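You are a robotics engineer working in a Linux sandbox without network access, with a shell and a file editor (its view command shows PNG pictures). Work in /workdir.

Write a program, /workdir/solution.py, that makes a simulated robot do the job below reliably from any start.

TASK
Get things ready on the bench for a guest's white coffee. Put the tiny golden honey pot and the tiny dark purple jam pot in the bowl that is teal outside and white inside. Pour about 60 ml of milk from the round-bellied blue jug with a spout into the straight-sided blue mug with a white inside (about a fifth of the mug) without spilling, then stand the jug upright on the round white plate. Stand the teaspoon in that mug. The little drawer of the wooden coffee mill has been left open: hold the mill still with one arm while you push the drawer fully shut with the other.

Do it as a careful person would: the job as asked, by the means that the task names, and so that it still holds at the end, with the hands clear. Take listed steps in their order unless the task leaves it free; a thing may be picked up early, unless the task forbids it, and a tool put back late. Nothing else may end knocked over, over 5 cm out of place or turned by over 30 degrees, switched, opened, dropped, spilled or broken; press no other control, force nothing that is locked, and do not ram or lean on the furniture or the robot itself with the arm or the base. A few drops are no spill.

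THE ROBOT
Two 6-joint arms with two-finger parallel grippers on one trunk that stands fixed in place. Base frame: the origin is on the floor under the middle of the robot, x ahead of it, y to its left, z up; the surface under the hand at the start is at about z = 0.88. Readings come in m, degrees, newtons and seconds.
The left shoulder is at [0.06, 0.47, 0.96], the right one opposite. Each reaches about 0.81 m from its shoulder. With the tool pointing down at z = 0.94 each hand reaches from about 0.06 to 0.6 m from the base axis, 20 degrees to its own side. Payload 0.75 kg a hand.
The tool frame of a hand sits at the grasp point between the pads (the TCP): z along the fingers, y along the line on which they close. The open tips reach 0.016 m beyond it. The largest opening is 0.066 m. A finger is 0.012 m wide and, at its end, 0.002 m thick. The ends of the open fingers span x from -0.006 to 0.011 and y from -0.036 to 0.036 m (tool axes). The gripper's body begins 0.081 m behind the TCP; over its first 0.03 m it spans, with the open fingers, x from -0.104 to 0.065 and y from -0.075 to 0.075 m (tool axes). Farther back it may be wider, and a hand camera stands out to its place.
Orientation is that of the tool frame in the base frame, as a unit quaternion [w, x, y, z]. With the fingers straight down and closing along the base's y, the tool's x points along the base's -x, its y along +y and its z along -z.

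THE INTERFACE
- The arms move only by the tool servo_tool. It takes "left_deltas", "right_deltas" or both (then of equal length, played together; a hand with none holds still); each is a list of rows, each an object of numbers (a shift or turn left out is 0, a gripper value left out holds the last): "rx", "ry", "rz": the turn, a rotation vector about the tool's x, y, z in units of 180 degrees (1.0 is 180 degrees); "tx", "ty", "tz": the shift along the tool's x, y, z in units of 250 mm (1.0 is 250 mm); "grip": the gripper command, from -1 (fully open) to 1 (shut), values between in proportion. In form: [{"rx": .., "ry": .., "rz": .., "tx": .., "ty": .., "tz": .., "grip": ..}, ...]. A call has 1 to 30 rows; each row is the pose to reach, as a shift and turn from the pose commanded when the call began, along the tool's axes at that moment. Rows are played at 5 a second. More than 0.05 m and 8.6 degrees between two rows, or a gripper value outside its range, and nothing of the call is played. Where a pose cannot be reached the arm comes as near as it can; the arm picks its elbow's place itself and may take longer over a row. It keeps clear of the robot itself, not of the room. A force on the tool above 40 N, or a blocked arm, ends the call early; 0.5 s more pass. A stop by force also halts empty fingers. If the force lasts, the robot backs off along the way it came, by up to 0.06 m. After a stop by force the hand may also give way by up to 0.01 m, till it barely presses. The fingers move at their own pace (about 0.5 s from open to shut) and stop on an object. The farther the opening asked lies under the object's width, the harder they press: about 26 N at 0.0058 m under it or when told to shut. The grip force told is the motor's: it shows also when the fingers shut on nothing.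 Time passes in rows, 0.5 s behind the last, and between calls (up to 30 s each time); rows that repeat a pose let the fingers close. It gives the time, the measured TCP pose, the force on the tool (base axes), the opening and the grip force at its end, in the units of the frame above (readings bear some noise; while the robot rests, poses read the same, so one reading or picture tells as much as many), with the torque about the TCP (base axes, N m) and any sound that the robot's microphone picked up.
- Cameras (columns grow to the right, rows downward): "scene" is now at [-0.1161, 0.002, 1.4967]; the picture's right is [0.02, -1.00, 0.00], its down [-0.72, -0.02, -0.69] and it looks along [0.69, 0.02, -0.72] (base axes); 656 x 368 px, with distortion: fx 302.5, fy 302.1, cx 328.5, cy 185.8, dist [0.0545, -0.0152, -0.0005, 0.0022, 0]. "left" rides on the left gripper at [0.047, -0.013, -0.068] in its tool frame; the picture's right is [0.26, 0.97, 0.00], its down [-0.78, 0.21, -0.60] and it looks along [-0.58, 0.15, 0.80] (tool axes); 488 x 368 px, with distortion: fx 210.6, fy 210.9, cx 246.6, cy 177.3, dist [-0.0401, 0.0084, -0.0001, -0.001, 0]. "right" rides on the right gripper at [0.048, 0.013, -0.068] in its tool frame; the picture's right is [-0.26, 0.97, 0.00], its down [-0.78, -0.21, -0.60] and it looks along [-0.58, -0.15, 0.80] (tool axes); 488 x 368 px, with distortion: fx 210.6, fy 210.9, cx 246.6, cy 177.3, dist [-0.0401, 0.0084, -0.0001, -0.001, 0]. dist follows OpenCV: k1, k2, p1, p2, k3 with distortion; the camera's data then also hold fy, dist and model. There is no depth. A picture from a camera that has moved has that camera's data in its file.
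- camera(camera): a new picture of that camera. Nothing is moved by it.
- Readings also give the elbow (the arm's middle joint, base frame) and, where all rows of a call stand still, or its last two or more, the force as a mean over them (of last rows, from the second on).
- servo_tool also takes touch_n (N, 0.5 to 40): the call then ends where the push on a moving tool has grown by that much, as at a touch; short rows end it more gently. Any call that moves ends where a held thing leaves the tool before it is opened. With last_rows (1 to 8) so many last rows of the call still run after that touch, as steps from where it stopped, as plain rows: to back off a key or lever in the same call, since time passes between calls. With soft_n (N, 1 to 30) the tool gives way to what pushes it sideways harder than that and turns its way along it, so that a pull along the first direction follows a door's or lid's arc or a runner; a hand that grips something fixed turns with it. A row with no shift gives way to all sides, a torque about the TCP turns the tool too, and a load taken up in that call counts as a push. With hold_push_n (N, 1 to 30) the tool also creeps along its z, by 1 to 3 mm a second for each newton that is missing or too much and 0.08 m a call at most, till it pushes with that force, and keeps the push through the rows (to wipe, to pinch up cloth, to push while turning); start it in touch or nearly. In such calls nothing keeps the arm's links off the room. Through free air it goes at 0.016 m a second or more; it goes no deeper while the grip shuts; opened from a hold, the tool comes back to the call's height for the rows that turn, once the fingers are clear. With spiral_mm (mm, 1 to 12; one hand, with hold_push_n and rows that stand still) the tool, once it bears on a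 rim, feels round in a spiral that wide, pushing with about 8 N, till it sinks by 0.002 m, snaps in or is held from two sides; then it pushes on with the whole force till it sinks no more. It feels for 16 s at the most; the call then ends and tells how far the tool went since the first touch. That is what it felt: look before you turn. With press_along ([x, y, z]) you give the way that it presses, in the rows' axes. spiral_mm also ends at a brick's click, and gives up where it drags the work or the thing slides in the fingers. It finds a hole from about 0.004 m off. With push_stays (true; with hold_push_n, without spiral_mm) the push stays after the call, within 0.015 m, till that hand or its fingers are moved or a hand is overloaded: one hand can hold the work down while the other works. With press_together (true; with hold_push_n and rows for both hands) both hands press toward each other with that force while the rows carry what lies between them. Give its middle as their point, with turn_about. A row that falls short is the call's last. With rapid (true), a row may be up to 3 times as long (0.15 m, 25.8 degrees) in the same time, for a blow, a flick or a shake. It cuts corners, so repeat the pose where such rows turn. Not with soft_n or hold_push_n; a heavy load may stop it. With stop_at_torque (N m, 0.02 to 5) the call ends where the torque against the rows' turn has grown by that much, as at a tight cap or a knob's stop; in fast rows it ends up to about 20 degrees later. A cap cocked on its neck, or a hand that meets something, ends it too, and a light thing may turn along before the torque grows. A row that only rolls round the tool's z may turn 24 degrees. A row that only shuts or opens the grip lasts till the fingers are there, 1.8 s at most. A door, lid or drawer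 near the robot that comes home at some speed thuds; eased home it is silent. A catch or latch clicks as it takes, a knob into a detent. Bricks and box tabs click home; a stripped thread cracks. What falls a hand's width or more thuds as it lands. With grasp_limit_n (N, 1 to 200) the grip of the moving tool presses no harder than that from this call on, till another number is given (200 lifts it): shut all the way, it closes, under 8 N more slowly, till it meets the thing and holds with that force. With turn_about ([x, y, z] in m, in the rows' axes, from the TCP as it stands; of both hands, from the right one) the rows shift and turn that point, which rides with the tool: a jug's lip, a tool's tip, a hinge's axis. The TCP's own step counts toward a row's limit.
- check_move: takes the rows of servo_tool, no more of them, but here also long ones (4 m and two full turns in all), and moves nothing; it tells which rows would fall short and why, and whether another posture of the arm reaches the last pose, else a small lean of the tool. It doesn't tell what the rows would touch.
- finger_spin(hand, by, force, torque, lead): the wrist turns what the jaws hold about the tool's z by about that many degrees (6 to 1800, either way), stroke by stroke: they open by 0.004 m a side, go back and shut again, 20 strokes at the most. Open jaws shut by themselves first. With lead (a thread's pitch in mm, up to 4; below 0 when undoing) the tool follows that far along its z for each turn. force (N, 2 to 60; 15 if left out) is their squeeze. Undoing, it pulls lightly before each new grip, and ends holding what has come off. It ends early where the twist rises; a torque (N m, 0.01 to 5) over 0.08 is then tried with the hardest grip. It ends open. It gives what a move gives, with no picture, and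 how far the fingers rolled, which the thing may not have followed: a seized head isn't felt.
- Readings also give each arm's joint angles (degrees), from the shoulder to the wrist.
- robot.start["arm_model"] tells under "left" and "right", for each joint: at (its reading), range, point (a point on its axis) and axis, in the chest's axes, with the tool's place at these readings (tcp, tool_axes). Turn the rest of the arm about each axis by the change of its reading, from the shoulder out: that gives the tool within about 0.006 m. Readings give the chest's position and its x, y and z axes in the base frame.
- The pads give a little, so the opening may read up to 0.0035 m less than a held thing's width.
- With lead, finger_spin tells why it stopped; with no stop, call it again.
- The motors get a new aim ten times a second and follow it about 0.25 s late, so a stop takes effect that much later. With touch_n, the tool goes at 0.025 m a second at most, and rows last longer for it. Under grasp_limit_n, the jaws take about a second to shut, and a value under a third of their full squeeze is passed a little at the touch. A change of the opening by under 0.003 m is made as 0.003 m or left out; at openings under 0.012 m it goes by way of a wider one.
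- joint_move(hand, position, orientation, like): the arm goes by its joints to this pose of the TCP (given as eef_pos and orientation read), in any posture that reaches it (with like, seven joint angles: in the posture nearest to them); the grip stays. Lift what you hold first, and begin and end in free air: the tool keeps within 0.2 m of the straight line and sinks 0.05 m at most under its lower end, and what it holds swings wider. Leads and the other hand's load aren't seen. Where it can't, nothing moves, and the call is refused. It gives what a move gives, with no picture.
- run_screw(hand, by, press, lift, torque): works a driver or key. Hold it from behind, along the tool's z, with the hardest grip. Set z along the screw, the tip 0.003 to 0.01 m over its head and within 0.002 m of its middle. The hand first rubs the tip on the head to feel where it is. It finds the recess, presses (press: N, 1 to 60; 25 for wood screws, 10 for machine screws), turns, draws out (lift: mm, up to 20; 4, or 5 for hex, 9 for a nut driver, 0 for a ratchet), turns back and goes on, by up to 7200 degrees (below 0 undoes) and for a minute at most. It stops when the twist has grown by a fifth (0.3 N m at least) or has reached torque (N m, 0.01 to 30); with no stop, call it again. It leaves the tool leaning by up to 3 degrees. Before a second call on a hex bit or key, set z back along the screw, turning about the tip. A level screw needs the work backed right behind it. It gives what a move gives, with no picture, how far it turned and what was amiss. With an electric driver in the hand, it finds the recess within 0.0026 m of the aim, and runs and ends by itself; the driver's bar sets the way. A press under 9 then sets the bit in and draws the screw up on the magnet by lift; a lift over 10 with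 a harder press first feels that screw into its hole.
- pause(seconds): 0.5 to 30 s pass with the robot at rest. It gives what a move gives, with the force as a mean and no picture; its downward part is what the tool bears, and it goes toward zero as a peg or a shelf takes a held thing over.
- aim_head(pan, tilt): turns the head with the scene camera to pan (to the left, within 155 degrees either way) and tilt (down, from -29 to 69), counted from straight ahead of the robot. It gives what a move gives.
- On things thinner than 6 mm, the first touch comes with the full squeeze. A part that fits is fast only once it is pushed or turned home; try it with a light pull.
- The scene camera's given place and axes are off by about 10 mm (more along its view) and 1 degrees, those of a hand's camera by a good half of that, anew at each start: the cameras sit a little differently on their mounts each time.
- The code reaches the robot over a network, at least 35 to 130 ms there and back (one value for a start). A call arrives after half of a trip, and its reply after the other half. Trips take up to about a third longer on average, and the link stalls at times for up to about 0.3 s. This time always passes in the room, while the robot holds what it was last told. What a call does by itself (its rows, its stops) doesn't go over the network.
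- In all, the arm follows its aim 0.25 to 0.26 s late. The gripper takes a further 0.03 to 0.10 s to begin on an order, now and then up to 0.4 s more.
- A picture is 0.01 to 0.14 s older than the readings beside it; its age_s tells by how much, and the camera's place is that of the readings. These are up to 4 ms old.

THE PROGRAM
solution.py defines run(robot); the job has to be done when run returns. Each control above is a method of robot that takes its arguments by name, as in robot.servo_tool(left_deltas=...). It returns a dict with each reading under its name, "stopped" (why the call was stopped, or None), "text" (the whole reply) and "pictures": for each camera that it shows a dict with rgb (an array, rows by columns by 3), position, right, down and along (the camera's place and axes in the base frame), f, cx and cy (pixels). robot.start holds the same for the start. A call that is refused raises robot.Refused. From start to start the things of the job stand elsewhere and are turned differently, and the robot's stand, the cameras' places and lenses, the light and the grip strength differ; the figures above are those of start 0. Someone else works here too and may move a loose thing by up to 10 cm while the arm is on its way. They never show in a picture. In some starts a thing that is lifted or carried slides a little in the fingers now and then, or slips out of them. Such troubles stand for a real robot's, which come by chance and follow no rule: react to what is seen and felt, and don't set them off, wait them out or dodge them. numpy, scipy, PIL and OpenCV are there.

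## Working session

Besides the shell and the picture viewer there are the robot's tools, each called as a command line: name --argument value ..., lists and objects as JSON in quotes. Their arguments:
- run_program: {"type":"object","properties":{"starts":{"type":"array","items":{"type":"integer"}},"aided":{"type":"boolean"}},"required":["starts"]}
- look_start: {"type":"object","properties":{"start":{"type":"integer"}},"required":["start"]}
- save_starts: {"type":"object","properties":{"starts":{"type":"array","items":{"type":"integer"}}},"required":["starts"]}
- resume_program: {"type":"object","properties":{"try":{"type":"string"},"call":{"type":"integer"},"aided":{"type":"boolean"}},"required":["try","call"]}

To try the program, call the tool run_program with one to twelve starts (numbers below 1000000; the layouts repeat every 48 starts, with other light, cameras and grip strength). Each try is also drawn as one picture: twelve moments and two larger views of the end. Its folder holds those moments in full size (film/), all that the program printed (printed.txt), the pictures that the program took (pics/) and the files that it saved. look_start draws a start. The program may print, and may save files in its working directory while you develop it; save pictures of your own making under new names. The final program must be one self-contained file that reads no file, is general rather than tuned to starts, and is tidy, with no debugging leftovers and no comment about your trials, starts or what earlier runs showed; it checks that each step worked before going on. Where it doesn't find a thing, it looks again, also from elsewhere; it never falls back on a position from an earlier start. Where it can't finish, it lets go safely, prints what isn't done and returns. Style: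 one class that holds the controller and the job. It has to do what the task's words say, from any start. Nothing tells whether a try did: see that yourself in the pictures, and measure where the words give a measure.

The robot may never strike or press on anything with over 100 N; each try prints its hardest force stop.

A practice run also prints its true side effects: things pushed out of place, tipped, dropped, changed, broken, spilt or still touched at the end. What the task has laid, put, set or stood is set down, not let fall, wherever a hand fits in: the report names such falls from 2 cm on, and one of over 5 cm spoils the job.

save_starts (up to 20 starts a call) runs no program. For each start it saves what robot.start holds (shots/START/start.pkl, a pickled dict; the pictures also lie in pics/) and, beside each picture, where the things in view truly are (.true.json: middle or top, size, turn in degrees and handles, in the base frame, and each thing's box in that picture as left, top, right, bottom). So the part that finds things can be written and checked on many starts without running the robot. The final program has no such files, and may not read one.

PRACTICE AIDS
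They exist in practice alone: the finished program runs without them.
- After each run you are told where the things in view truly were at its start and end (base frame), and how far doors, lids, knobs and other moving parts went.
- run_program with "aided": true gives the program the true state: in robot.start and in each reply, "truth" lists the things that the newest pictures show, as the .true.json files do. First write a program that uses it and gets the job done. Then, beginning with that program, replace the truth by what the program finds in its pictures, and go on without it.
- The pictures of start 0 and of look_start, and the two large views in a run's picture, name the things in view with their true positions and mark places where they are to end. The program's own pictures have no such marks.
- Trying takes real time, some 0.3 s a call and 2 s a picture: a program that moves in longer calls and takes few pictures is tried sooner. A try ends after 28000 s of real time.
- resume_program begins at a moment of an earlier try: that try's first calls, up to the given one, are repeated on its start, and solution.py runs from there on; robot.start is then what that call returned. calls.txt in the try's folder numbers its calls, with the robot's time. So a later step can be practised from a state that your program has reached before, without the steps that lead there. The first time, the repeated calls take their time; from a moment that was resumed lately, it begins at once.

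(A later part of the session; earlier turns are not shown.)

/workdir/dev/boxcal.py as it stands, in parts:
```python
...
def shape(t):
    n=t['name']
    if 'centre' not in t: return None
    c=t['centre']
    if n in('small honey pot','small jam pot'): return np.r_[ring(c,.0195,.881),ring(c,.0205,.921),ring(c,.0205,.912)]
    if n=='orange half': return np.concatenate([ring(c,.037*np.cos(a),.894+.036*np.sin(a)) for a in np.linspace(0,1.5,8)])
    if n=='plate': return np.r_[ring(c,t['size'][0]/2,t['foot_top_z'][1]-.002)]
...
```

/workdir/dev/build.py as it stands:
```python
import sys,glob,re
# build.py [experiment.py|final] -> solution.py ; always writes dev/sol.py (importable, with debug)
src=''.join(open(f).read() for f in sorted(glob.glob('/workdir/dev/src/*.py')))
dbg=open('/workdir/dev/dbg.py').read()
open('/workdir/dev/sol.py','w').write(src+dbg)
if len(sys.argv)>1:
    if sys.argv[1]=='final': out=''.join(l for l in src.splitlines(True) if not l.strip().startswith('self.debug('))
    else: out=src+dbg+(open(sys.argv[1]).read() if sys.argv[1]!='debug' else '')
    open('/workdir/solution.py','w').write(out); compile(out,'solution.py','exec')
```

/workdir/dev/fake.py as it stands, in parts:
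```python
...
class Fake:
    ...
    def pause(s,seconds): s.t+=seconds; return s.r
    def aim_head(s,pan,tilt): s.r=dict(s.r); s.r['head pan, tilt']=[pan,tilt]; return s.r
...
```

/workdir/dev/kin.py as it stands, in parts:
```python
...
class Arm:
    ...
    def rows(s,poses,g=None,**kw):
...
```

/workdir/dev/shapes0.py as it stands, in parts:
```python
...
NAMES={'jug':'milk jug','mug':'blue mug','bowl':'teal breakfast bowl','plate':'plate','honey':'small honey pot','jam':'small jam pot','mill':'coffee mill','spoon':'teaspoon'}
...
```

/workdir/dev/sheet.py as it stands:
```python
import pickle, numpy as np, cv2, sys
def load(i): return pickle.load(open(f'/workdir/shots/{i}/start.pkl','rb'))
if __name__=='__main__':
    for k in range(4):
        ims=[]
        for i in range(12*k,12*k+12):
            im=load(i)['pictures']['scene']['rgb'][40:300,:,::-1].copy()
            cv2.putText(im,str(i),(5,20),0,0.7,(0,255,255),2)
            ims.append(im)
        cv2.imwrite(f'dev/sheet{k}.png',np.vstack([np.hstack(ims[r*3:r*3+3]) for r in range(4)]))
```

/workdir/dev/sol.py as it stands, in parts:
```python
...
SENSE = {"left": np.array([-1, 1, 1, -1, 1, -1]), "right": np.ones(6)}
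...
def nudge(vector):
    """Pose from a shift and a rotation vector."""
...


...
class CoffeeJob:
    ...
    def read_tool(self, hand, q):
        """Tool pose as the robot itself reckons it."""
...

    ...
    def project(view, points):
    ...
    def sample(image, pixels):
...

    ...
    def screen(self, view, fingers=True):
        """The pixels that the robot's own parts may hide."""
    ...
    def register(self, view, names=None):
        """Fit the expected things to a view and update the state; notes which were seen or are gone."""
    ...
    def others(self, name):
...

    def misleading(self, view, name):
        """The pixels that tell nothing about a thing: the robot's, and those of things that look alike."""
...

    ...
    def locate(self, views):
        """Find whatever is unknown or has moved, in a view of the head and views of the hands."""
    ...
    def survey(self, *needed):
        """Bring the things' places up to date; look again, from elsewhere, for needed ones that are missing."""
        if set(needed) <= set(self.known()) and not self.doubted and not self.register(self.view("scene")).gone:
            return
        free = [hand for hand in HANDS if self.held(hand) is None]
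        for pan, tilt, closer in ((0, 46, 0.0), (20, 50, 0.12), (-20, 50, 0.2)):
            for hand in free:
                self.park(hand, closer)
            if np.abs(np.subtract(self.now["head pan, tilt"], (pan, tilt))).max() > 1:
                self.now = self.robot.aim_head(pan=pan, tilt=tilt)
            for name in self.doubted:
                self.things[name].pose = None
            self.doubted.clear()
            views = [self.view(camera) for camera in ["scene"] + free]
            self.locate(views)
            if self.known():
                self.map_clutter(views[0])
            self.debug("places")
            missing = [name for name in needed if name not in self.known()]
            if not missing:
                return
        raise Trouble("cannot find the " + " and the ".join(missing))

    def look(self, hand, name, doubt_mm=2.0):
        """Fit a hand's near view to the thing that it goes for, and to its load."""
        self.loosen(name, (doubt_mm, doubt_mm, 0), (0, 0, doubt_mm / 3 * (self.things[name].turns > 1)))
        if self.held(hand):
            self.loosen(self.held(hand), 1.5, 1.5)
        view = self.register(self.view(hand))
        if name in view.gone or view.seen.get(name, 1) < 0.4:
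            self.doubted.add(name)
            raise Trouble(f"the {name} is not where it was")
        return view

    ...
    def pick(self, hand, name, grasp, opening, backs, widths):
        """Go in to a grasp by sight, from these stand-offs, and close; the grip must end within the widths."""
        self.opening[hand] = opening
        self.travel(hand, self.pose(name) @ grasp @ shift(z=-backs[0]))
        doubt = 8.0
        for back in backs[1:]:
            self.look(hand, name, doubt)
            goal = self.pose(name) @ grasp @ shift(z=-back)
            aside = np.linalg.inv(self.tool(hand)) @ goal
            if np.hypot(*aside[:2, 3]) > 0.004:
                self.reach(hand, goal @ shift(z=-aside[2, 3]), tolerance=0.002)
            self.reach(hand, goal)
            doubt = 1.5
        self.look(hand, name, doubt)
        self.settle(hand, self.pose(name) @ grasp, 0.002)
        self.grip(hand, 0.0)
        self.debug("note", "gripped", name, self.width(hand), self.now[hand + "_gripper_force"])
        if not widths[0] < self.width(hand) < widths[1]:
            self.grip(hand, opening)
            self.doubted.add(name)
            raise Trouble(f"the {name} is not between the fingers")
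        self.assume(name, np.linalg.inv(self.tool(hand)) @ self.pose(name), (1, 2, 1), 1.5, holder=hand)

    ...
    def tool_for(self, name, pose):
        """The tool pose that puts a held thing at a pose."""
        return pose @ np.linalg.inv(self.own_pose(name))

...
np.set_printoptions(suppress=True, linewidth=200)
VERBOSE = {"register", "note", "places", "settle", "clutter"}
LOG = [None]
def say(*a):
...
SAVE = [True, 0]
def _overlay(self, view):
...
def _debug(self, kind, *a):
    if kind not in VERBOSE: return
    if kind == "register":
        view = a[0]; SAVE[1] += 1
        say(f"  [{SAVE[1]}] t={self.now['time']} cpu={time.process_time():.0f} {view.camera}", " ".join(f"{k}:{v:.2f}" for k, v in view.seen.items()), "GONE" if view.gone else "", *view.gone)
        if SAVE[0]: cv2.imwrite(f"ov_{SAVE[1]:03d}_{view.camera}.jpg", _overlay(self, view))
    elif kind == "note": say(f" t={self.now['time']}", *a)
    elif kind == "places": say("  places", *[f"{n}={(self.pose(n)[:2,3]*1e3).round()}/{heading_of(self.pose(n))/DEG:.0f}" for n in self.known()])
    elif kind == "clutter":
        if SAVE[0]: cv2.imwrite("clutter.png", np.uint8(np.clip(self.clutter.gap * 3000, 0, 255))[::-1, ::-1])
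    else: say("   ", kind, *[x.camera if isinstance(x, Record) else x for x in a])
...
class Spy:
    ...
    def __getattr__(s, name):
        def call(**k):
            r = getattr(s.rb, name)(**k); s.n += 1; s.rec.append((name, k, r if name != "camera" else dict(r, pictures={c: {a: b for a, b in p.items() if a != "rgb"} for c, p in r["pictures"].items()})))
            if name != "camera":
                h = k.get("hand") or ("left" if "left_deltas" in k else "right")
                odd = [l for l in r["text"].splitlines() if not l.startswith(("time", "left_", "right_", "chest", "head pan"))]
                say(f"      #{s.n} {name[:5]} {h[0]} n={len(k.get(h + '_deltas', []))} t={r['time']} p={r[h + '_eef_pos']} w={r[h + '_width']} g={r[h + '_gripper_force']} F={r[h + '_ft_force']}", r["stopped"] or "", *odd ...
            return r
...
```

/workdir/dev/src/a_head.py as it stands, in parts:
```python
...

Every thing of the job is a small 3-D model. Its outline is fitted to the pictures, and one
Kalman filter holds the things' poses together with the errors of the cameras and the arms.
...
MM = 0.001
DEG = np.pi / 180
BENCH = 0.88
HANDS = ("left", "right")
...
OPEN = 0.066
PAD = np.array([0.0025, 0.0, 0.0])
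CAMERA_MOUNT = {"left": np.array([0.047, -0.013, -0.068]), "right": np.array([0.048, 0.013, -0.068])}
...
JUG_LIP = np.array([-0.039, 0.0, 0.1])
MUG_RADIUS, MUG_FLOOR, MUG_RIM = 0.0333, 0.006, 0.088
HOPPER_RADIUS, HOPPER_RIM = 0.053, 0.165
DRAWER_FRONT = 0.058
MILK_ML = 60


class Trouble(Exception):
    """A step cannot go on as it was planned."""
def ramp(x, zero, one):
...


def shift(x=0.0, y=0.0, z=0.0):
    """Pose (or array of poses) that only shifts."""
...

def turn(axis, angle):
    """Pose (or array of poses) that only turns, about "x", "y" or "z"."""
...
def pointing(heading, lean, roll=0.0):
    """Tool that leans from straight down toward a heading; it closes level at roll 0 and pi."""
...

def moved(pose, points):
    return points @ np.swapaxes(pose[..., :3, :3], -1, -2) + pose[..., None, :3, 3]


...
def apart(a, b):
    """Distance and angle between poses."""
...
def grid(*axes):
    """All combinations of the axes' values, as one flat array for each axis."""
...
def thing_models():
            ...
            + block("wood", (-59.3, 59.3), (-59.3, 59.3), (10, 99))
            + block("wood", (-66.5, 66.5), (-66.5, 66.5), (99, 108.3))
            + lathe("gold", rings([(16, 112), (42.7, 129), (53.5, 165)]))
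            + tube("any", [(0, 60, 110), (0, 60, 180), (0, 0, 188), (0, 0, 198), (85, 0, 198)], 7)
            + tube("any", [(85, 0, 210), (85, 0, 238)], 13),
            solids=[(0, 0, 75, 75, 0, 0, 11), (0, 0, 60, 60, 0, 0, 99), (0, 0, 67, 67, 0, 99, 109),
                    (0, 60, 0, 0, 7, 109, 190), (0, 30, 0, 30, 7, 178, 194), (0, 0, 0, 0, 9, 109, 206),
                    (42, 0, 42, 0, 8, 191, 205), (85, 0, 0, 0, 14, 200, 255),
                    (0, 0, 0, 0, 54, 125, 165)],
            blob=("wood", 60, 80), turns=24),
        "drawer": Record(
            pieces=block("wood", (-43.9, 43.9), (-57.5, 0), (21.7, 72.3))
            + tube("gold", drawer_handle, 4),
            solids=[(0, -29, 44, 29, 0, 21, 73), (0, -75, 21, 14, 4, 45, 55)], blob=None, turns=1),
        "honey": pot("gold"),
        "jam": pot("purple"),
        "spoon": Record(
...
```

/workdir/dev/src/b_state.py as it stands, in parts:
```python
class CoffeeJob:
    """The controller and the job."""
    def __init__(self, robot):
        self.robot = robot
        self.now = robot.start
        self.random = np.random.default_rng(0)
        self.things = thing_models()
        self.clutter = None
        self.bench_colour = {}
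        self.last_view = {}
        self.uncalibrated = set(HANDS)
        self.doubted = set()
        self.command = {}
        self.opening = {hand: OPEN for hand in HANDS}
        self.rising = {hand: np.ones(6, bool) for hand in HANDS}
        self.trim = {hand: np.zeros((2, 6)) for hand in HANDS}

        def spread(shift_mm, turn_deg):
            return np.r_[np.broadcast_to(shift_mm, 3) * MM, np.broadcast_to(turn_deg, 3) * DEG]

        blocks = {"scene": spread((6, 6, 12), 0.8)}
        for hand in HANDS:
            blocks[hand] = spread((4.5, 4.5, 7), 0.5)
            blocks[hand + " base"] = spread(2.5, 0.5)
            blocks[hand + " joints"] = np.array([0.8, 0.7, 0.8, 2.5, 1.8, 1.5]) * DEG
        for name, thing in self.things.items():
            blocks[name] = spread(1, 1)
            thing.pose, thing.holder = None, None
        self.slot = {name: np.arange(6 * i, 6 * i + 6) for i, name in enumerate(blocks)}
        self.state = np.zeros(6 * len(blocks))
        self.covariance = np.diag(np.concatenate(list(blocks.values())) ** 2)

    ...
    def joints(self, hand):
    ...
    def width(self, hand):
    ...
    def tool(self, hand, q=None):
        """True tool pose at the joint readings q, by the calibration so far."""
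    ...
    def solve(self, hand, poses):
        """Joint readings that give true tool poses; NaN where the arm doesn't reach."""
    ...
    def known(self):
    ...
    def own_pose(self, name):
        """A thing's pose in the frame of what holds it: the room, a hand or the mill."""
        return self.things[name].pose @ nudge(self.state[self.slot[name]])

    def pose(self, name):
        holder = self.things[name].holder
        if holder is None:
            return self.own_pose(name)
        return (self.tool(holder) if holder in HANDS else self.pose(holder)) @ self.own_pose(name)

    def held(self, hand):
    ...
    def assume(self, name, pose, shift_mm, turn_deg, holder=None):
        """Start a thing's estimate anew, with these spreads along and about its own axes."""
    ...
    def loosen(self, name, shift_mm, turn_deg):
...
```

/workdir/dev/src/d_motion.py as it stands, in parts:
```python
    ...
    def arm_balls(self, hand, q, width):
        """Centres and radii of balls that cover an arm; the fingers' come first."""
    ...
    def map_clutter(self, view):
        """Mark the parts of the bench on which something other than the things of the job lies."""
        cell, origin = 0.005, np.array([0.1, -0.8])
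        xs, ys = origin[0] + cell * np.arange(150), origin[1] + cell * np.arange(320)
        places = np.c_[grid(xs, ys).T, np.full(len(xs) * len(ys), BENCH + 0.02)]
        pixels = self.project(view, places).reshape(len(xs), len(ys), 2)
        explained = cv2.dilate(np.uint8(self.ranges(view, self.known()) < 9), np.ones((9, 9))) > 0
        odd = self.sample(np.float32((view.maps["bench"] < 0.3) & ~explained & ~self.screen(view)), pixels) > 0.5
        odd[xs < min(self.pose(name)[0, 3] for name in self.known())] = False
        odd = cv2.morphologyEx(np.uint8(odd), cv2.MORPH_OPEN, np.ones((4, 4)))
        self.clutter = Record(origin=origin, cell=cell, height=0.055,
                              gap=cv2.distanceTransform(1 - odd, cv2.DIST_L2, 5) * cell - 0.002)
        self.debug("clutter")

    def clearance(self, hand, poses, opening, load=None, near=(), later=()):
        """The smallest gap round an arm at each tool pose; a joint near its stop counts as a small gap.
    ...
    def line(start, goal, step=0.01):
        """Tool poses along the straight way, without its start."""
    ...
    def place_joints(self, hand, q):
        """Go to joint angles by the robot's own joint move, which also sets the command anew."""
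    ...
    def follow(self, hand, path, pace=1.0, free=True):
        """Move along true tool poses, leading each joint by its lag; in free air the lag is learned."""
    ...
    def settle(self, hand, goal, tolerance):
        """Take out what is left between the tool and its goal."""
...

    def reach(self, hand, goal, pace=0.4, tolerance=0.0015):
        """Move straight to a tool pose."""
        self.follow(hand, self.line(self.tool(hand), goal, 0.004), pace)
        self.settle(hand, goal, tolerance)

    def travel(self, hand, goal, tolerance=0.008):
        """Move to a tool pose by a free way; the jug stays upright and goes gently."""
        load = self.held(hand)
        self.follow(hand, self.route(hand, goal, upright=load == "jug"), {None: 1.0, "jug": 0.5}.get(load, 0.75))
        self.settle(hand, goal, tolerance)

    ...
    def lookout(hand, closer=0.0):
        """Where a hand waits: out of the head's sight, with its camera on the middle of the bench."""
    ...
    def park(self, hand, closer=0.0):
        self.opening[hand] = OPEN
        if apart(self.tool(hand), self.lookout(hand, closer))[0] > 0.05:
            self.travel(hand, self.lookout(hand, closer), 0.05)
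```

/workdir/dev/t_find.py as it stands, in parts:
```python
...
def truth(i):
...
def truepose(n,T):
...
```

```bash
cd /workdir/dev; cp -r src src_old_012; cat > src/e_handling.py <<'E'

    # ------------------------------------------------------------------ finding, picking and placing

    def survey(self, *needed):
        """Bring the things' places up to date; look again, from elsewhere, for needed ones that are missing."""
        if set(needed) <= set(self.known()) and not self.doubted and not self.register(self.view("scene")).gone:
            return
        free = [hand for hand in HANDS if self.held(hand) is None]
        for pan, tilt, closer in ((0, 46, 0.0), (20, 50, 0.12), (-20, 50, 0.2)):
            for hand in HANDS:
                self.park(hand, closer * (hand in free))
            if np.abs(np.subtract(self.now["head pan, tilt"], (pan, tilt))).max() > 1:
                self.now = self.robot.aim_head(pan=pan, tilt=tilt)
            for name in self.doubted:
                self.things[name].pose = None
            self.doubted.clear()
            views = [self.view(camera) for camera in ["scene"] + free]
            self.locate(views)
            if self.known():
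                self.map_clutter(views[0])
            self.debug("places")
            missing = [name for name in needed if name not in self.known()]
            if not missing:
                return
        raise Trouble("cannot find the " + " and the ".join(missing))

    def look(self, hand, name=None, doubt_mm=2.0):
        """Fit a hand's near view to the thing that it goes for, and to what the hands carry."""
        if name is not None:
            self.loosen(name, (doubt_mm, doubt_mm, 0), (0, 0, doubt_mm / 3 * (self.things[name].turns > 1)))
        for load in filter(None, map(self.held, HANDS)):
            self.loosen(load, 2, (1.5, 2.5, 1.5))
        view = self.register(self.view(hand))
        if name in view.gone or view.seen.get(name, 1) < 0.4:
            self.doubted.add(name)
            raise Trouble(f"the {name} is not where it was")
        return view

    def grasp_gaps(self, hand, poses, opening, near):
        """The least clearance at tool poses and on the way in to them."""
        gaps = self.clearance(hand, poses, opening, near=near)
        for back in (0.03, 0.065):
            good = gaps > 0
            gaps[good] = np.minimum(gaps[good], self.clearance(hand, poses[good] @ shift(z=-back), opening, near=near))
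        return gaps

    def load_gaps(self, hand, name, grasps, stations, opening, near):
        """The least clearance of each grasp (rows) for each series (columns) of stations of the held thing."""
        gaps = np.ones((len(grasps), len(stations)))
        owns = np.broadcast_to(np.linalg.inv(grasps)[:, None], gaps.shape + (4, 4))
        for station in np.moveaxis(stations, 1, 0):
            good = gaps > 0
            poses = (station @ grasps[:, None])[good]
            gaps[good] = np.minimum(gaps[good], self.clearance(hand, poses, opening, (name, owns[good]), near))
        return gaps

    def merit(self, hand, poses, gaps):
        """How good tool poses are: room enough, an elbow that isn't stretched and a short way there."""
        q = np.nan_to_num(self.solve(hand, poses), nan=-9.0)
        strokes = np.abs(q - self.joints(hand)).max(-1)
        return np.minimum(gaps, ROOM) - 0.001 * strokes - 0.004 * ramp(q[..., 2], 45 * DEG, 20 * DEG)

    def place_merits(self, hand, name, grasps, place):
        """The merit of each grasp (rows) for each of a place's goals (columns)."""
        goals = self.frame(place.holder) @ place.goals
        stations = np.stack([goals, shift(z=place.above) @ goals], 1)
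        gaps = self.load_gaps(hand, name, grasps, stations, place.opening, (place.holder, "bench"))
        return np.where(gaps > 0, self.merit(hand, stations[:, 1] @ grasps[:, None], gaps) - place.costs, -1)

    def choose_grasp(self, name, grip, place):
        """The hand and grasp that suit best, both where a thing is and at the place where it is to go."""
        options, poses = [], self.pose(name) @ grip.grasps
        for hand in HANDS:
            gaps = self.grasp_gaps(hand, poses, grip.opening, (name, "bench"))
            merits = np.where(gaps > 0, self.merit(hand, poses, gaps) - grip.costs, -1)
            best = np.argsort(-merits)[:30]
            merits = merits[best] + self.place_merits(hand, name, grip.grasps[best], place).max(1)
            options.append((merits.max(), hand, grip.grasps[best[merits.argmax()]]))
        merit, hand, grasp = max(options, key=lambda option: option[0])
        self.debug("note", "choose", name, hand, round(merit, 4), (grasp[:3, 2]).round(2), (grasp[:3, 0]).round(2))
        if merit < -0.5:
            raise Trouble(f"no hand has room to move the {name}")
        return hand, grasp

    def clasp(self, hand, name, grasp, grip):
        """Go in to a grasp by sight and close the fingers on the thing."""
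        self.opening[hand] = grip.opening
        self.travel(hand, self.pose(name) @ grasp @ shift(z=-0.065))
        for back, doubt in ((0.03, 8.0), (0.0, 1.5)):
            self.look(hand, name, doubt)
            goal = self.pose(name) @ grasp @ shift(z=-back)
            aside = np.linalg.inv(self.tool(hand)) @ goal
            if np.hypot(*aside[:2, 3]) > 0.003:
                self.reach(hand, goal @ shift(z=-aside[2, 3]), tolerance=0.002)
            self.reach(hand, goal)
        self.look(hand, name, 1.5)
        self.settle(hand, self.pose(name) @ grasp, 0.002)
        self.grip(hand, 0.0)
        self.least_width[hand] = grip.widths[0]
        self.debug("note", "gripped", name, self.width(hand), self.now[hand + "_gripper_force"])
        if not grip.widths[0] < self.width(hand) < grip.widths[1]:
            self.grip(hand, grip.opening)
            self.doubted.add(name)
            raise Trouble(f"the {name} is not between the fingers")

    def pick(self, hand, name, grasp, grip):
        """Take a thing, lift it off and see how it sits in the hand."""
        self.clasp(hand, name, grasp, grip)
        self.assume(name, np.linalg.inv(self.tool(hand)) @ self.pose(name), (1, 2, 1), 1.5, holder=hand)
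        self.slide(hand, shift(z=0.03) @ self.tool(hand), 0.3)
        self.check_load(hand)
        self.look(hand)

    def check_load(self, hand):
        if self.width(hand) < self.least_width[hand]:
            raise Trouble(f"the {self.held(hand)} has slipped out")

    def tool_for(self, name, pose):
        """The tool pose that puts a held thing at a pose."""
        return pose @ np.linalg.inv(self.own_pose(name))

    def set_down(self, name, place):
        """Carry a held thing to the best of a place's goals, lower it by sight and let it go."""
        hand = self.things[name].holder
        merits = self.place_merits(hand, name, np.linalg.inv(self.own_pose(name))[None], place)[0]
        if merits.max() < -0.5:
            raise Trouble(f"there is no room to set the {name} down")

        def over(height):
            return self.tool_for(name, shift(z=height) @ self.frame(place.holder) @ place.goals[merits.argmax()])

        self.travel(hand, over(place.above))
        self.look(hand, place.holder, 8.0)
        self.settle(hand, over(place.above), 0.004)
        self.reach(hand, over(0.012), tolerance=0.003)
        self.look(hand, place.holder)
        self.settle(hand, over(0.012), 0.0015)
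        self.check_load(hand)
        self.slide(hand, over(-0.002), 0.12, free=False)
        pose = np.linalg.inv(self.frame(place.holder)) @ self.pose(name)
        self.debug("note", "set down", name, (pose[:3, 3] / MM).round(1), pose[:3, 2].round(2))
        self.grip(hand, place.opening)
        self.assume(name, pose, (3, 3, 1), (1, 1, 3), place.holder)
        self.withdraw(hand)

    def move(self, name, grip, place):
        """Take a thing, unless it is in a hand already, and set it down at a place."""
        if self.things[name].holder not in HANDS:
            hand, grasp = self.choose_grasp(name, grip, place)
            self.pick(hand, name, grasp, grip)
        hand = self.things[name].holder
        self.set_down(name, place)
        return hand

    def bench_place(self, name):
        """Free places on the bench round a thing; nearer ones cost less."""
        steps = np.arange(-3, 4) * 0.035
        x, y, heading = grid(steps, steps, np.arange(18) * 20 * DEG)
        here, balls = self.pose(name)[:3, 3], self.things[name].balls
        goals = shift(here[0] + x, here[1] + y, BENCH) @ turn("z", heading)
        gaps = (self.distance(moved(goals, balls[:, :3]), self.others(name)) - balls[:, 3]).min(1)
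        free = (gaps > 0.012) & (goals[:, 0, 3] > self.front() - 0.001)
        costs = 0.04 * np.hypot(x, y) + 0.004 * ramp(gaps, 0.03, 0.012)
        return Record(holder=None, goals=goals[free], costs=costs[free], above=0.04, opening=OPEN)
E
cat > src/f_job.py <<'E'

    # ------------------------------------------------------------------ the pots

    def put_pot(self, name):
        """Stand a pot in the bowl, to one side of the middle and across from a pot that is there."""
        self.survey(name, "bowl")
        heading, lean, roll = grid(np.arange(24) * 15 * DEG, np.array([0, 15, 30]) * DEG, (0, np.pi))
        grip = Record(grasps=fingertips(0, 0.017, heading, lean, roll), costs=0.004 * lean,
                      opening=OPEN, widths=(0.03, 0.047))
        sides, offset = np.arange(8) * 45 * DEG, 0.019
        for other in self.known():
            if self.things[other].holder == "bowl":
                x, y = self.own_pose(other)[:2, 3]
                sides, offset = np.arctan2(-y, -x) + np.zeros(1), np.clip(0.044 - np.hypot(x, y), 0.015, 0.028)
        side, spin = grid(sides, np.arange(12) * 30 * DEG)
        goals = turn("z", side) @ shift(offset, 0, BOWL_FLOOR) @ turn("z", spin)
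        hand = self.move(name, grip, Record(holder="bowl", goals=goals, costs=0.0, above=0.08, opening=0.054, beside=True))
        self.debug("shot", hand, name)

    # ------------------------------------------------------------------ the milk

    def pouring(self, azimuth, skew, tilt):
        """The jug's pose with its lip over the mug: its foot swung up toward an azimuth, its spout turned by skew."""
        tilts = np.array([36, 42, 50, 60, 80]) * DEG
        back, above = (np.interp(tilt, tilts, row) * MM for row in ((12, 9, 6, 5, 5), (53, 48, 39, 29, 23)))
        return (shift(*self.pose("mug")[:3, 3]) @ turn("z", azimuth) @ shift(back, 0, MUG_RIM + above)
                @ turn("y", -np.asarray(tilt)) @ turn("z", skew) @ shift(*-JUG_LIP))

    def pour_merits(self, grasps):
        """Ways to pour (azimuth, skew), and the merit of each grasp (rows) for each of them (columns)."""
        ways = grid(np.arange(36) * 10 * DEG, np.arange(-32, 33, 8) * DEG)
        stations = self.pouring(*ways[..., None], np.array([76, 36, 50, 63]) * DEG)
        gaps = self.load_gaps("right", "jug", grasps, stations, 0.006, ())
        merits = np.min([self.merit("right", stations[:, i] @ grasps[:, None], gaps + 0.003) for i in (0, 1)], 0)
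        return ways.T, np.where(gaps > 0, merits - 0.012 * np.abs(ways[1]), -1)

    def take_jug(self):
        """Take the jug by its handle in the right hand; if need be, first turn it on the bench by its neck."""
        lean, roll = grid(np.array([8, 15, 22]) * DEG, (0, np.pi))
        handle = Record(grasps=fingertips(0.0395, 0.0552 - 0.008 * lean, np.pi, lean, roll), opening=0.03,
                        widths=(0.002, 0.016))
        prospects = self.pour_merits(handle.grasps)[1].max(1) + 0.008 * lean
        self.debug("note", "prospects", prospects.round(4))
        if prospects.max() < -0.5:
            raise Trouble("the mug is out of reach")

        def merits(stands):
            poses = stands[:, None] @ handle.grasps
            gaps = self.grasp_gaps("right", poses, handle.opening, ("jug", "bench"))
            return np.where(gaps > 0.003, self.merit("right", poses, gaps) + prospects - prospects.max(), -1)

        for _ in range(2):
            if merits(self.pose("jug")[None]).max() > -0.003:
                break
            place = self.bench_place("jug")
            place.costs = place.costs - 2 * merits(place.goals).max(1)
            best = np.argsort(place.costs)[:80]
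            place.goals, place.costs = place.goals[best], place.costs[best]
            heading, lean, roll = grid(np.r_[-40:41:20, 140:221:20] * DEG, np.array([5, 20, 35, 45]) * DEG, (0, np.pi))
            neck = Record(grasps=fingertips(0, 0.08, heading, lean, roll) @ shift(z=0.004), opening=OPEN,
                          costs=0.002 * np.abs(np.sin(heading)) + 0.002 * lean, widths=(0.05, 0.064))
            self.look(self.move("jug", neck, place), "jug")
            self.park("left")
        choices = merits(self.pose("jug")[None])[0]
        self.debug("note", "handle grasps", choices.round(4))
        if choices.max() < -0.5:
            raise Trouble("the jug's handle is out of reach")
        self.pick("right", "jug", handle.grasps[choices.argmax()], handle)

    def watch_post(self, stations):
        """The merit and the pose of the left hand that best sees into the mug, past the jug at these stations."""
        mug, later = self.pose("mug"), self.tool_for("jug", stations)
        heading, roll, pitch, distance = grid(np.arange(24) * 15 * DEG, np.arange(8) * 45 * DEG,
                                              np.array([10, 25, 40]) * DEG, (0.16, 0.2, 0.25, 0.3))
        eyes = shift(*mug[:3, 3]) @ shift(z=MUG_RIM) @ pointing(heading, 30 * DEG, roll) @ shift(z=-distance)
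        poses = eyes @ turn("y", pitch) @ shift(*-CAMERA_MOUNT["left"])
        gaps = self.clearance("left", poses, OPEN, later=later)
        free = gaps > 0.003
        if not free.any():
            return -1.0, None
        around = heading[free, None] + np.linspace(-50, 50, 7) * DEG
        marks = mug[:3, 3] + np.stack(np.broadcast_arrays(np.cos(around), np.sin(around), 0.6), -1) * MUG_RADIUS
        rays = marks[..., None, :] + (eyes[free, None, :3, 3] - marks)[..., None, :] * np.linspace(0.3, 1, 9)[:, None]
        jug, clear = self.things["jug"].balls, True
        for station, pose in zip(stations, later):
            centres, radii = self.arm_balls("right", self.solve("right", pose), 0.006)
            centres, radii = np.r_[centres, moved(station, jug[:, :3])], np.r_[radii, jug[:, 3]]
            clear &= (np.linalg.norm(rays[..., None, :] - centres, axis=-1) - radii).min((-1, -2)) > 0.004
        merits = (self.merit("left", poses[free], gaps[free] / 2) - 0.04 * distance[free]
                  - 0.03 * ramp(clear.mean(1), 0.8, 0))
        return merits.max(), poses[free][merits.argmax()]

    def milk_in_mug(self, view):
        """Millilitres in the mug, by the line that the milk draws on its far wall; none without a line."""
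        mug = self.pose("mug")
        eye = moved(np.linalg.inv(mug), view.pose[None, :3, 3])[0]
        around = np.arctan2(-eye[1], -eye[0]) + np.linspace(-60, 60, 49) * DEG
        heights = np.arange(5, 45, 0.5) * MM
        wall = np.stack(np.broadcast_arrays(MUG_RADIUS * np.cos(around), MUG_RADIUS * np.sin(around), heights[:, None]), -1)
        mouth = wall + (eye - wall) * (MUG_RIM - wall[..., 2:]) / (eye[2] - wall[..., 2:])
        pixels = self.project(view, moved(mug, wall.reshape(-1, 3))).reshape(wall.shape[:2] + (2,))
        clear = np.hypot(mouth[..., 0], mouth[..., 1]) < MUG_RADIUS - 0.001
        clear &= self.sample(np.float32(self.misleading(view, "mug")), pixels) < 0.1
        light = 2 * np.log(self.sample(view.shade, pixels).mean(-1))
        clear = clear[:-4] & clear[4:]
        steps = np.abs(cv2.blur((light[:-4] - light[4:]) * clear, (7, 1)))
        strength = (np.minimum(steps, 0.2) * clear).sum(1) / (clear.sum(1) + 8)
        level = heights[strength.argmax() + 2]
        self.debug("milk", view, level, strength, clear)
        return (level - MUG_FLOOR) * np.pi * MUG_RADIUS ** 2 * 1e6 if strength.max() > 0.05 else 0.0

    def pour_milk(self):
        """Tip the jug step by step while the left hand's camera watches the milk rise in the mug."""
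        self.survey("jug", "mug")
        self.park("left")
        if self.held("right") != "jug":
            self.take_jug()
        ways, merits = self.pour_merits(np.linalg.inv(self.own_pose("jug"))[None])
        plans = []
        for i in np.argsort(-merits[0])[:16]:
            if merits[0, i] > -0.5:
                merit, post = self.watch_post(self.pouring(*ways[i], np.array([36, 55, 72]) * DEG))
                plans.append((merits[0, i] + merit, ways[i], post))
        merit, way, post = max(plans, key=lambda plan: plan[0], default=(-1, None, None))
        if merit < -0.5:
            raise Trouble("there is no room to pour")
        self.debug("note", "pour plan", round(merit, 4), way / DEG, post[:3, 3].round(3))

        def tipped(tilts):
            return self.tool_for("jug", self.pouring(*way, tilts * DEG))

        def tip(start, end, pace, seconds):
            self.follow("right", tipped(np.linspace(start, end, int(abs(end - start)) + 2)[1:]), pace)
            self.now = self.robot.pause(seconds=seconds)
            self.check_load("right")
            return self.milk_in_mug(self.look("left", "mug", 0.5))

        self.travel("left", post)
        self.look("left", "mug", 8.0)
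        self.travel("right", tipped(36))
        self.look("right")
        milk, tilt = self.milk_in_mug(self.look("left", "mug")), 36
        while milk < MILK_ML - 8 and tilt < 84:
            step = 8 if tilt < 40 else np.clip((MILK_ML - 4 - milk) / 5, 1, 5)
            milk, tilt = tip(tilt, tilt + step, 0.4, 2), tilt + step
        milk = tip(tilt, 36, 0.6, 1)
        self.park("left")
        if milk < MILK_ML - 12:
            raise Trouble(f"the mug holds only {milk:.0f} ml")
        print(f"The mug holds about {milk:.0f} ml of milk.")

    def put_jug(self):
        """Stand the jug on the plate."""
        self.survey("jug", "plate")
        if self.held("right") != "jug":
            self.take_jug()
        x, y, heading = grid((-0.015, 0, 0.015), (-0.015, 0, 0.015), np.arange(24) * 15 * DEG)
        self.set_down("jug", Record(holder="plate", goals=shift(x, y, PLATE_FLOOR) @ turn("z", heading),
                                    costs=0.15 * np.hypot(x, y), above=0.05, opening=0.03))
        self.debug("shot", "right", "jug")

    # ------------------------------------------------------------------ the spoon

    def put_spoon(self):
        """Take the spoon near the end of its handle and stand it in the mug, bowl down."""
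        self.survey("spoon", "mug")
        along, lean, roll = grid((-0.09, -0.08), np.array([0, 15, 30, 40, 50]) * DEG, (0, np.pi))
        grip = Record(grasps=fingertips(along, 0.0005 + 0.005 * np.sin(lean), 0.0, lean, roll),
                      costs=0.001 * roll + 0.1 * (along + 0.09), opening=0.026, widths=(0.0012, 0.013))
        side, lean, spin = grid(np.arange(12) * 30 * DEG, np.array([10, 22]) * DEG, np.arange(8) * 45 * DEG)
        goals = (turn("z", side) @ shift(-0.025 * lean, 0, MUG_FLOOR + 0.003) @ turn("y", np.pi / 2 + lean)
                 @ turn("x", spin) @ shift(*-SPOON_TIP))
        hand = self.move("spoon", grip, Record(holder="mug", goals=goals, costs=-0.01 * lean, above=0.1, opening=0.03))
        self.debug("shot", hand, "spoon")

    # ------------------------------------------------------------------ the mill

    def drawer_gap(self):
        return -self.own_pose("drawer")[1, 3]

    def plan_mill(self, opening):
        """Which hand holds the hopper's rim and how, and which pushes the drawer's front and how."""
        side, slant, heading, lean, roll = grid(np.arange(24) * 15 * DEG, np.array([5, 17, 29]) * DEG,
                                                (np.pi / 2, -np.pi / 2), np.r_[0:61:15] * DEG, (0, np.pi))
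        holds = (turn("z", side) @ shift(HOPPER_RADIUS, 0, HOPPER_RIM) @ turn("y", slant)
                 @ fingertips(0, -0.013, heading, lean, roll))
        hold_costs = 0.01 * np.abs(slant - 17 * DEG) + 0.002 * lean
        heading, lean, roll = grid(np.r_[30:151:15] * DEG, np.r_[35:76:10] * DEG, np.arange(4) * np.pi / 2)
        pushes = shift(y=-DRAWER_FRONT) @ fingertips(0, 0.063, heading, lean, roll)
        push_costs = 0.004 * np.abs(heading - np.pi / 2) - 0.003 * lean
        mill, plans = self.pose("mill"), []
        stations = mill @ shift(y=-np.array([[0.014], [self.drawer_gap()], [self.drawer_gap() + 0.04]])) @ pushes
        for holder, pusher in (HANDS, HANDS[::-1]):
            gaps = self.clearance(pusher, stations, 0.0, near=("drawer",)).min(0)
            merits = np.where(gaps > 0, self.merit(pusher, stations[0], gaps) - push_costs, -1)
            hold_gaps = self.grasp_gaps(holder, mill @ holds, opening, ())
            free = np.flatnonzero(hold_gaps > 0)
            for i in np.argsort(-merits)[:8]:
                if merits[i] > -0.5 and len(free):
                    gaps = np.minimum(2 * hold_gaps[free], self.clearance(
                        holder, mill @ holds[free], opening, near=("mill",), later=stations[:, i]))
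                    totals = np.where(gaps > 0, merits[i] + self.merit(holder, mill @ holds[free], gaps) - hold_costs[free], -1)
                    plans.append((totals.max(), holder, holds[free[totals.argmax()]], pusher, pushes[i]))
        plan = max(plans, key=lambda plan: plan[0], default=(-1,))
        if plan[0] < -0.5:
            raise Trouble("there is no room for both hands at the mill")
        self.debug("note", "mill plan", round(plan[0], 4), plan[1], plan[2][:3, 2:].T.round(3).tolist(), plan[4][:3, :3].T.round(2).tolist())
        return plan[1:]

    def shut_drawer(self):
        """Hold the mill by its hopper and ease the drawer home with the other hand's fingertips."""
        for hand in HANDS:
            self.park(hand)
        self.survey("mill")
        rim = Record(opening=0.034, widths=(0.0005, 0.016))
        holder, hold, pusher, push = self.plan_mill(rim.opening)

        def before(gap):
            return self.pose("mill") @ shift(y=-gap) @ push

        self.clasp(holder, "mill", hold, rim)
        self.slide(holder, shift(z=-0.006) @ self.tool(holder), 0.1, free=False)
        self.opening[pusher] = 0.0
        self.travel(pusher, before(self.drawer_gap() + 0.04))
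        self.look(pusher, "mill")
        self.reach(pusher, before(self.drawer_gap() + 0.01))
        self.slide(pusher, before(0.01), 0.15, free=False)
        for beyond in (0.005, 0.012, 0.02):
            self.slide(pusher, before(-beyond), 0.05, free=False)
            gap = (np.linalg.inv(self.pose("mill")) @ (before(0.0) - self.tool(pusher)))[1, 3]
            self.debug("note", "pushed", beyond, round(gap, 4))
            if beyond > 0.01 and gap < 0.002:
                break
        self.slide(pusher, before(0.04), 0.3, free=False)
        self.assume("drawer", shift(y=-max(gap, 0)), (0, 5, 0), 0, holder="mill")
        self.look(pusher, "mill")
        self.debug("note", "drawer gap", round(self.drawer_gap(), 4))
        self.debug("shot", pusher, "mill")
        self.grip(holder, rim.opening)
        self.withdraw(holder)
        if self.drawer_gap() > 0.004:
            raise Trouble("the drawer is still open")

    # ------------------------------------------------------------------ the whole job

    def recover(self):
        """After a mishap: forget what has slipped out, and draw empty hands back from what they touch."""
        for hand in HANDS:
            name = self.held(hand)
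            if name and self.width(hand) < self.least_width[hand]:
                self.things[name].pose = self.things[name].holder = None
            if not self.held(hand) and self.clearance(hand, self.tool(hand)[None], self.width(hand))[0] < 0.015:
                self.grip(hand, max(self.opening[hand], min(self.width(hand) + 0.02, OPEN)))
                self.withdraw(hand)

    def put_aside(self):
        """Stand whatever the hands hold on the bench."""
        for name in filter(None, map(self.held, HANDS)):
            self.set_down(name, self.bench_place(name))

    def attempt(self, action, tries):
        """Do a step, with new tries after mishaps; tells whether it got done."""
        for count in range(tries):
            try:
                if count:
                    self.recover()
                action()
                return True
            except (Trouble, self.robot.Refused) as trouble:
                print(f"At {self.now['time']:.0f} s: {trouble}.")
                self.debug("note", "TROUBLE", trouble)
        return False

    def begin(self):
        for hand in HANDS:
            self.view(hand, self.robot.start["pictures"][hand])
        for hand in HANDS:
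            self.place_joints(hand, self.solve(hand, self.lookout(hand)))

    def finish(self):
        for hand in sorted(HANDS, key=lambda hand: self.tool(hand)[0, 3]):
            self.park(hand)

    def run(self):
        steps = {"put the honey pot in the bowl": lambda: self.put_pot("honey"),
                 "put the jam pot in the bowl": lambda: self.put_pot("jam"),
                 "pour the milk": self.pour_milk,
                 "stand the jug on the plate": self.put_jug,
                 "stand the teaspoon in the mug": self.put_spoon,
                 "shut the mill's drawer": self.shut_drawer}
        self.attempt(self.begin, 2)
        undone = []
        for description, step in steps.items():
            self.debug("note", "STEP", description)
            if not self.attempt(step, 5):
                undone.append(description)
                self.attempt(self.recover, 1)
                self.attempt(self.put_aside, 3)
        self.attempt(self.finish, 3)
        print("Not done: " + "; ".join(undone) + "." if undone else "All done.")


def run(robot):
    CoffeeJob(robot).run()
E
python3 - <<'E'
import re
def sub(f,a,b,n=1):
    s=open(f).read(); assert s.count(a)>=1,(f,a); open(f,'w').write(s.replace(a,b) if n==0 else s.replace(a,b,n))
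sub('src/a_head.py','MILK_ML = 60\n','BOWL_FLOOR, PLATE_FLOOR = 0.009, 0.005\nSPOON_TIP = np.array([0.0227, 0.0, 0.0104])\nMILK_ML = 60\nROOM = 0.014\n')
sub('src/a_head.py','def moved(pose','''def fingertips(x, z, heading, lean, roll):
    """Tool that points so, with the middle of its fingertips at x and z."""
    return shift(x, 0.0, z) @ pointing(heading, lean, roll) @ shift(*-TIP)


def moved(pose''')
sub('src/a_head.py','PAD = np.array([0.0025, 0.0, 0.0])','TIP = np.array([0.0025, 0.0, 0.016])')
sub('src/a_head.py','(0, 0, 0, 0, 54, 125, 165)]','(0, 0, 0, 0, 54, 150, 165, 4), (0, 0, 0, 0, 49, 125, 150, 5)]')
sub('src/b_state.py','        self.rising =','        self.least_width = {}\n        self.rising =')
sub('src/b_state.py','''    def pose(self, name):
        holder = self.things[name].holder
        if holder is None:
            return self.own_pose(name)
        return (self.tool(holder) if holder in HANDS else self.pose(holder)) @ self.own_pose(name)
''','''    def frame(self, holder):
        return np.eye(4) if holder is None else self.tool(holder) if holder in HANDS else self.pose(holder)

    def pose(self, name):
        return self.frame(self.things[name].holder) @ self.own_pose(name)

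    def front(self):
        """An x from which on there surely is bench."""
        return min(self.pose(name)[0, 3] for name in self.known() if self.things[name].holder is None)
''')
sub('src/b_state.py','the room, a hand or the mill','the room, a hand or another thing')
sub('src/d_motion.py','xs < min(self.pose(name)[0, 3] for name in self.known())','xs < self.front()')
sub('src/d_motion.py','''    def reach(self, hand, goal, pace=0.4, tolerance=0.0015):
        """Move straight to a tool pose."""
        self.follow(hand, self.line(self.tool(hand), goal, 0.004), pace)
        self.settle(hand, goal, tolerance)
''','''    def slide(self, hand, goal, pace, free=True):
        """Move straight toward a tool pose."""
        self.follow(hand, self.line(self.tool(hand), goal, 0.003), pace, free)

    def reach(self, hand, goal, tolerance=0.0015):
        self.slide(hand, goal, 0.4)
        self.settle(hand, goal, tolerance)

    def withdraw(self, hand):
        """Draw the fingers back along themselves, as far as the arm can."""
        path = self.tool(hand) @ shift(z=-np.arange(1, 15) * 0.005)
        path = path[np.cumsum(np.isnan(self.solve(hand, path)[:, 0])) == 0]
        if len(path):
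            self.follow(hand, path, 0.4, free=False)
''')
sub('src/d_motion.py','''        self.opening[hand] = OPEN
        if apart(self.tool(hand), self.lookout(hand, closer))[0] > 0.05:
            self.travel(hand, self.lookout(hand, closer), 0.05)
''','''        """Go to the lookout; a hand with the jug goes near it and keeps the jug upright."""
        goal, load = self.lookout(hand, closer), self.load(hand)
        if load and load[0] == "jug":
            goals = self.tool_for("jug", shift(0.3, goal[1, 3], BENCH + 0.1) @ turn("z", np.arange(12) * 30 * DEG))
            goal = goals[self.merit(hand, goals, self.clearance(hand, goals, self.width(hand), load)).argmax()]
        if apart(self.tool(hand), goal)[0] > 0.05:
            self.travel(hand, goal, 0.05)
        if not load and self.opening[hand] < OPEN:
            self.grip(hand, OPEN)
''')
sub('src/d_motion.py','the jug stays upright and goes gently','the jug tips no more than it does at the ends, and goes gently')
E
```

```text
(no output)
```

```bash
cd /workdir/dev; cat > ed.py <<'E'
def sub(f,a,b,n=1):
    f='/workdir/dev/'+f; s=open(f).read(); assert s.count(a)>=1,(f,a); open(f,'w').write(s.replace(a,b) if n==0 else s.replace(a,b,n))
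E
python3 - <<'E'
from ed import sub
sub('src/e_handling.py','''        stations = np.stack([goals, shift(z=place.above) @ goals], 1)
        gaps = self.load_gaps(hand, name, grasps, stations, place.opening, (place.holder, "bench"))
        return np.where(gaps > 0, self.merit(hand, stations[:, 1] @ grasps[:, None], gaps) - place.costs, -1)
''','''        poses = goals @ grasps[:, None]
        gaps = self.load_gaps(hand, name, grasps, shift(z=place.above) @ goals[:, None], place.opening)
        free = gaps > 0
        gaps[free] = np.minimum(gaps[free], self.grasp_gaps(hand, poses[free], place.opening, (name, "bench")))
        return np.where(gaps > 0, self.merit(hand, poses, gaps) - place.costs, -1)
''')
sub('src/e_handling.py','def load_gaps(self, hand, name, grasps, stations, opening, near):','def load_gaps(self, hand, name, grasps, stations, opening):')
sub('src/e_handling.py','opening, (name, owns[good]), near))','opening, (name, owns[good])))')
sub('src/f_job.py','stations, 0.006, ())','stations, 0.006)')
sub('src/f_job.py',', beside=True','')
sub('dbg.py','VERBOSE = {"register", "note", "places", "settle", "clutter"}','VERBOSE = {"register", "note", "places", "settle", "clutter", "milk", "shot"}\nREC = []')
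sub('dbg.py','''    elif kind == "places"''','''    elif kind == "milk":
        view, level, strength, clear = a
        say(f"  MILK [{SAVE[1]}] level {level/MM:.1f} ml {(level-MUG_FLOOR)*np.pi*MUG_RADIUS**2*1e6:.0f} strength {strength.max():.3f} lowest {6+clear.any(1).argmax()/2} clear {clear[34].mean():.2f} tilt {np.arccos(self.pose('jug')[2,2])/DEG:.1f}")
        REC.append(("milk", view.lens, view.pose, {n: self.pose(n) for n in self.known()}, self.misleading(view, "mug"))); pickle.dump(REC, open("rec.pkl", "wb"))
    elif kind == "shot":
        view = self.view(a[0]); view.seen = {}; SAVE[1] += 1; cv2.imwrite(f"ov_{SAVE[1]:03d}_shot_{a[1]}.jpg", _overlay(self, view))
        REC.append((a[1], view.lens, view.pose, {n: self.pose(n) for n in self.known()}, self.screen(view))); pickle.dump(REC, open("rec.pkl", "wb"))
    elif kind == "places"''')
sub('dbg.py',''' F={r[h + '_ft_force']}"''',''' F={r[h + '_ft_force']} q={np.delete(r[h + '_joint angles'], 2).round().astype(int).tolist()}"''')
open('dbg.py','a').write('''
def run(robot):
    LOG[0] = open("log.txt", "w")
    CoffeeJob(Spy(robot)).run()
''')
E
cat > fake.py <<'E'
# kinematic stand-in for the robot: checks planning on true layouts, no pictures
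from t_find import *
import sol
class Fake:
    class Refused(Exception): pass
    def __init__(s,i):
        s.start=load(i); s.r=dict(s.start); s.t=0; s.calls=0; s.cmd={}; s.J=None; s.rows=0; s.minq=99; s.maxtilt=0
    def setq(s,h,q): s.r=dict(s.r); s.r[h+'_joint angles']=np.insert(q*SENSE[h]/DEG,2,0).tolist(); s.r['stopped']=None; s.r['time']=round(s.t,1); s.calls+=1; s.minq=min(s.minq,q[2]/DEG); return s.r
    def joint_move(s,hand,position,orientation,like):
        q=np.delete(like,2)*DEG*SENSE[hand]; s.cmd[hand]=s.J.read_tool(hand,q); s.t+=2; return s.setq(hand,q)
    def servo_tool(s,**k):
        h='left' if 'left_deltas' in k else 'right'; rows=k[h+'_deltas']; assert 1<=len(rows)<=30
        P=np.array([np.eye(4)]+[nudge(np.r_[np.array([r['tx'],r['ty'],r['tz']])*.25,np.array([r['rx'],r['ry'],r['rz']])*np.pi]) for r in rows])
        l,a=apart(P[1:],P[:-1]); assert l.max()<.05 and a.max()<8.6*DEG,(l.max(),a.max()/DEG)
        s.cmd[h]=s.cmd[h]@P[-1]; s.t+=.6+.2*len(rows); w=.033*(1-rows[-1]['grip'])
        if w<.001:
            tip=(s.J.tool(h)@shift(*TIP))[:3,3]; w=0
            for n,o,r,ww in (('jug',(0,0,.078),.012,.059),('jug',(.039,0,.053),.01,.006),('honey',(0,0,.017),.01,.04),('jam',(0,0,.017),.01,.04),('spoon',(-.085,0,.003),.015,.006),('mill',(0,0,.155),.06,.003)):
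                if np.linalg.norm((s.J.pose(n)@shift(*o))[:3,3]-tip)<r: w=ww
        s.r[h+'_width']=w
        return s.setq(h,s.last(h))
    def pause(s,seconds): s.t+=seconds; return s.r
    def aim_head(s,pan,tilt): s.r=dict(s.r); s.r['head pan, tilt']=[pan,tilt]; return s.r
def make(i,clutter=True):
    R=Fake(i); J=CoffeeJob(R); R.J=J; T=truth(i)
    for n in NAMES: J.assume(n,truepose(n,T),0,0)
    J.assume('drawer',shift(y=-.06),0,0,'mill')
    if clutter:
        v=J.view('scene',R.start['pictures']['scene']); J.register(v); J.map_clutter(v)
    play=J.play
    def play2(h,c,**k): R.last=lambda h:c[-1]; play(h,c,**k)
    J.play=play2; J.lag=lambda h,q,r:np.zeros(6)
    J.survey=lambda *a:None; J.look=lambda *a,**k:Record(seen={},gone=[])
    def milk(v): R.maxtilt=max(R.maxtilt,np.arccos(J.pose('jug')[2,2])/DEG); return max(0,(R.maxtilt-61)*4.5)
    J.milk_in_mug=milk
    J.begin=lambda:[J.place_joints(h,J.solve(h,J.lookout(h))) for h in HANDS]
    return J,R
E
cat > t_job.py <<'E'
from fake import *
import sys,io,contextlib
sol.VERBOSE.clear(); sol.VERBOSE.add('note'); sol.SAVE[0]=False
ids=[int(a) for a in sys.argv[1:] if a!='v'] or range(48)
for i in ids:
    J,R=make(i); t=time.process_time(); o=io.StringIO()
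    with contextlib.redirect_stdout(o): J.run()
    L=o.getvalue().splitlines()
    if 'v' in sys.argv: print('\n'.join(L))
    pick=lambda k:[l.split(k)[1] for l in L if k in l]
    print(i,f"t={R.t:.0f} cpu={time.process_time()-t:.0f} q3={R.minq:.0f}",'jug',[x.split()[0] for x in pick('choose jug')],[x[:22] for x in pick('pour plan')],'spoon',[x[:14] for x in pick('choose spoon')],'mill',[x[:14] for x in pick('mill plan')],sorted(set(pick('TROUBLE'))),L[-1] if L[-1]!='All done.' else '',flush=True)
E
python3 build.py; python3 t_job.py 0 v
```

```text
 t=4 STEP put the honey pot in the bowl
 t=4 choose honey left 0.0197 [ 0.  0. -1.] [-1.  0. -0.]
 t=9.4 gripped honey 0.04 0.0
 t=16.2 set down honey [-19.   0.   7.] [0. 0. 1.]
 t=18.8 STEP put the jam pot in the bowl
 t=18.8 choose jam left 0.0183 [-0.  0. -1.] [-1.  0.  0.]
 t=24.0 gripped jam 0.04 0.0
 t=31.4 set down jam [25. -0.  7.] [-0.  0.  1.]
 t=34.0 STEP pour the milk
 t=37.0 prospects [0.0138 0.0141 0.0149 0.0151 0.016  0.0161]
 t=37.0 choose jug left 0.0507 [ 0.09  0.   -1.  ] [1.   0.   0.09]
 t=42.8 gripped jug 0.059 0.0
 t=51.6 set down jug [261.8  71.2 878. ] [-0. -0.  1.]
 t=59.4 handle grasps [-1.     -1.      0.0038  0.0048  0.0126  0.0116]
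 t=65.4 gripped jug 0.006 0.1
 t=66.6 pour plan 0.0045 [30.  0.] [ 0.236 -0.047  1.146]
At 72 s: the right arm has no free way.
 t=71.8 TROUBLE the right arm has no free way
 t=79.4 pour plan 0.0045 [30.  0.] [ 0.236 -0.047  1.146]
The mug holds about 54 ml of milk.
 t=124.8 STEP stand the jug on the plate
 t=136.0 set down jug [-0.  0.  3.] [ 0. -0.  1.]
 t=138.6 STEP stand the teaspoon in the mug
 t=138.6 choose spoon left 0.0296 [ 0.64  0.   -0.77] [-0.77  0.   -0.64]
 t=144.6 gripped spoon 0.006 0.0
 t=154.0 set down spoon [10.4 -1.1 28. ] [-1. -0.  0.]
 t=156.6 STEP shut the mill's drawer
 t=166.2 mill plan 0.0244 left [[0.417, 0.374, -0.828], [0.008, -0.053, 0.167]] [[0.97, 0.26, 0.0], [0.07, -0.25, -0.97], [-0.25, 0.93, -0.26]]
 t=171.8 gripped mill 0.003 0.0
 t=182.6 pushed 0.005 -0.005
 t=184.4 pushed 0.012 -0.012
 t=186.2 drawer gap -0.0
All done.
0 t=197 cpu=5 q3=34 jug ['left'] [' 0.0045 [30.  0.] [ 0.', ' 0.0045 [30.  0.] [ 0.'] spoon [' left 0.0296 ['] mill [' 0.0244 left ['] [' the right arm has no free way'] 
```

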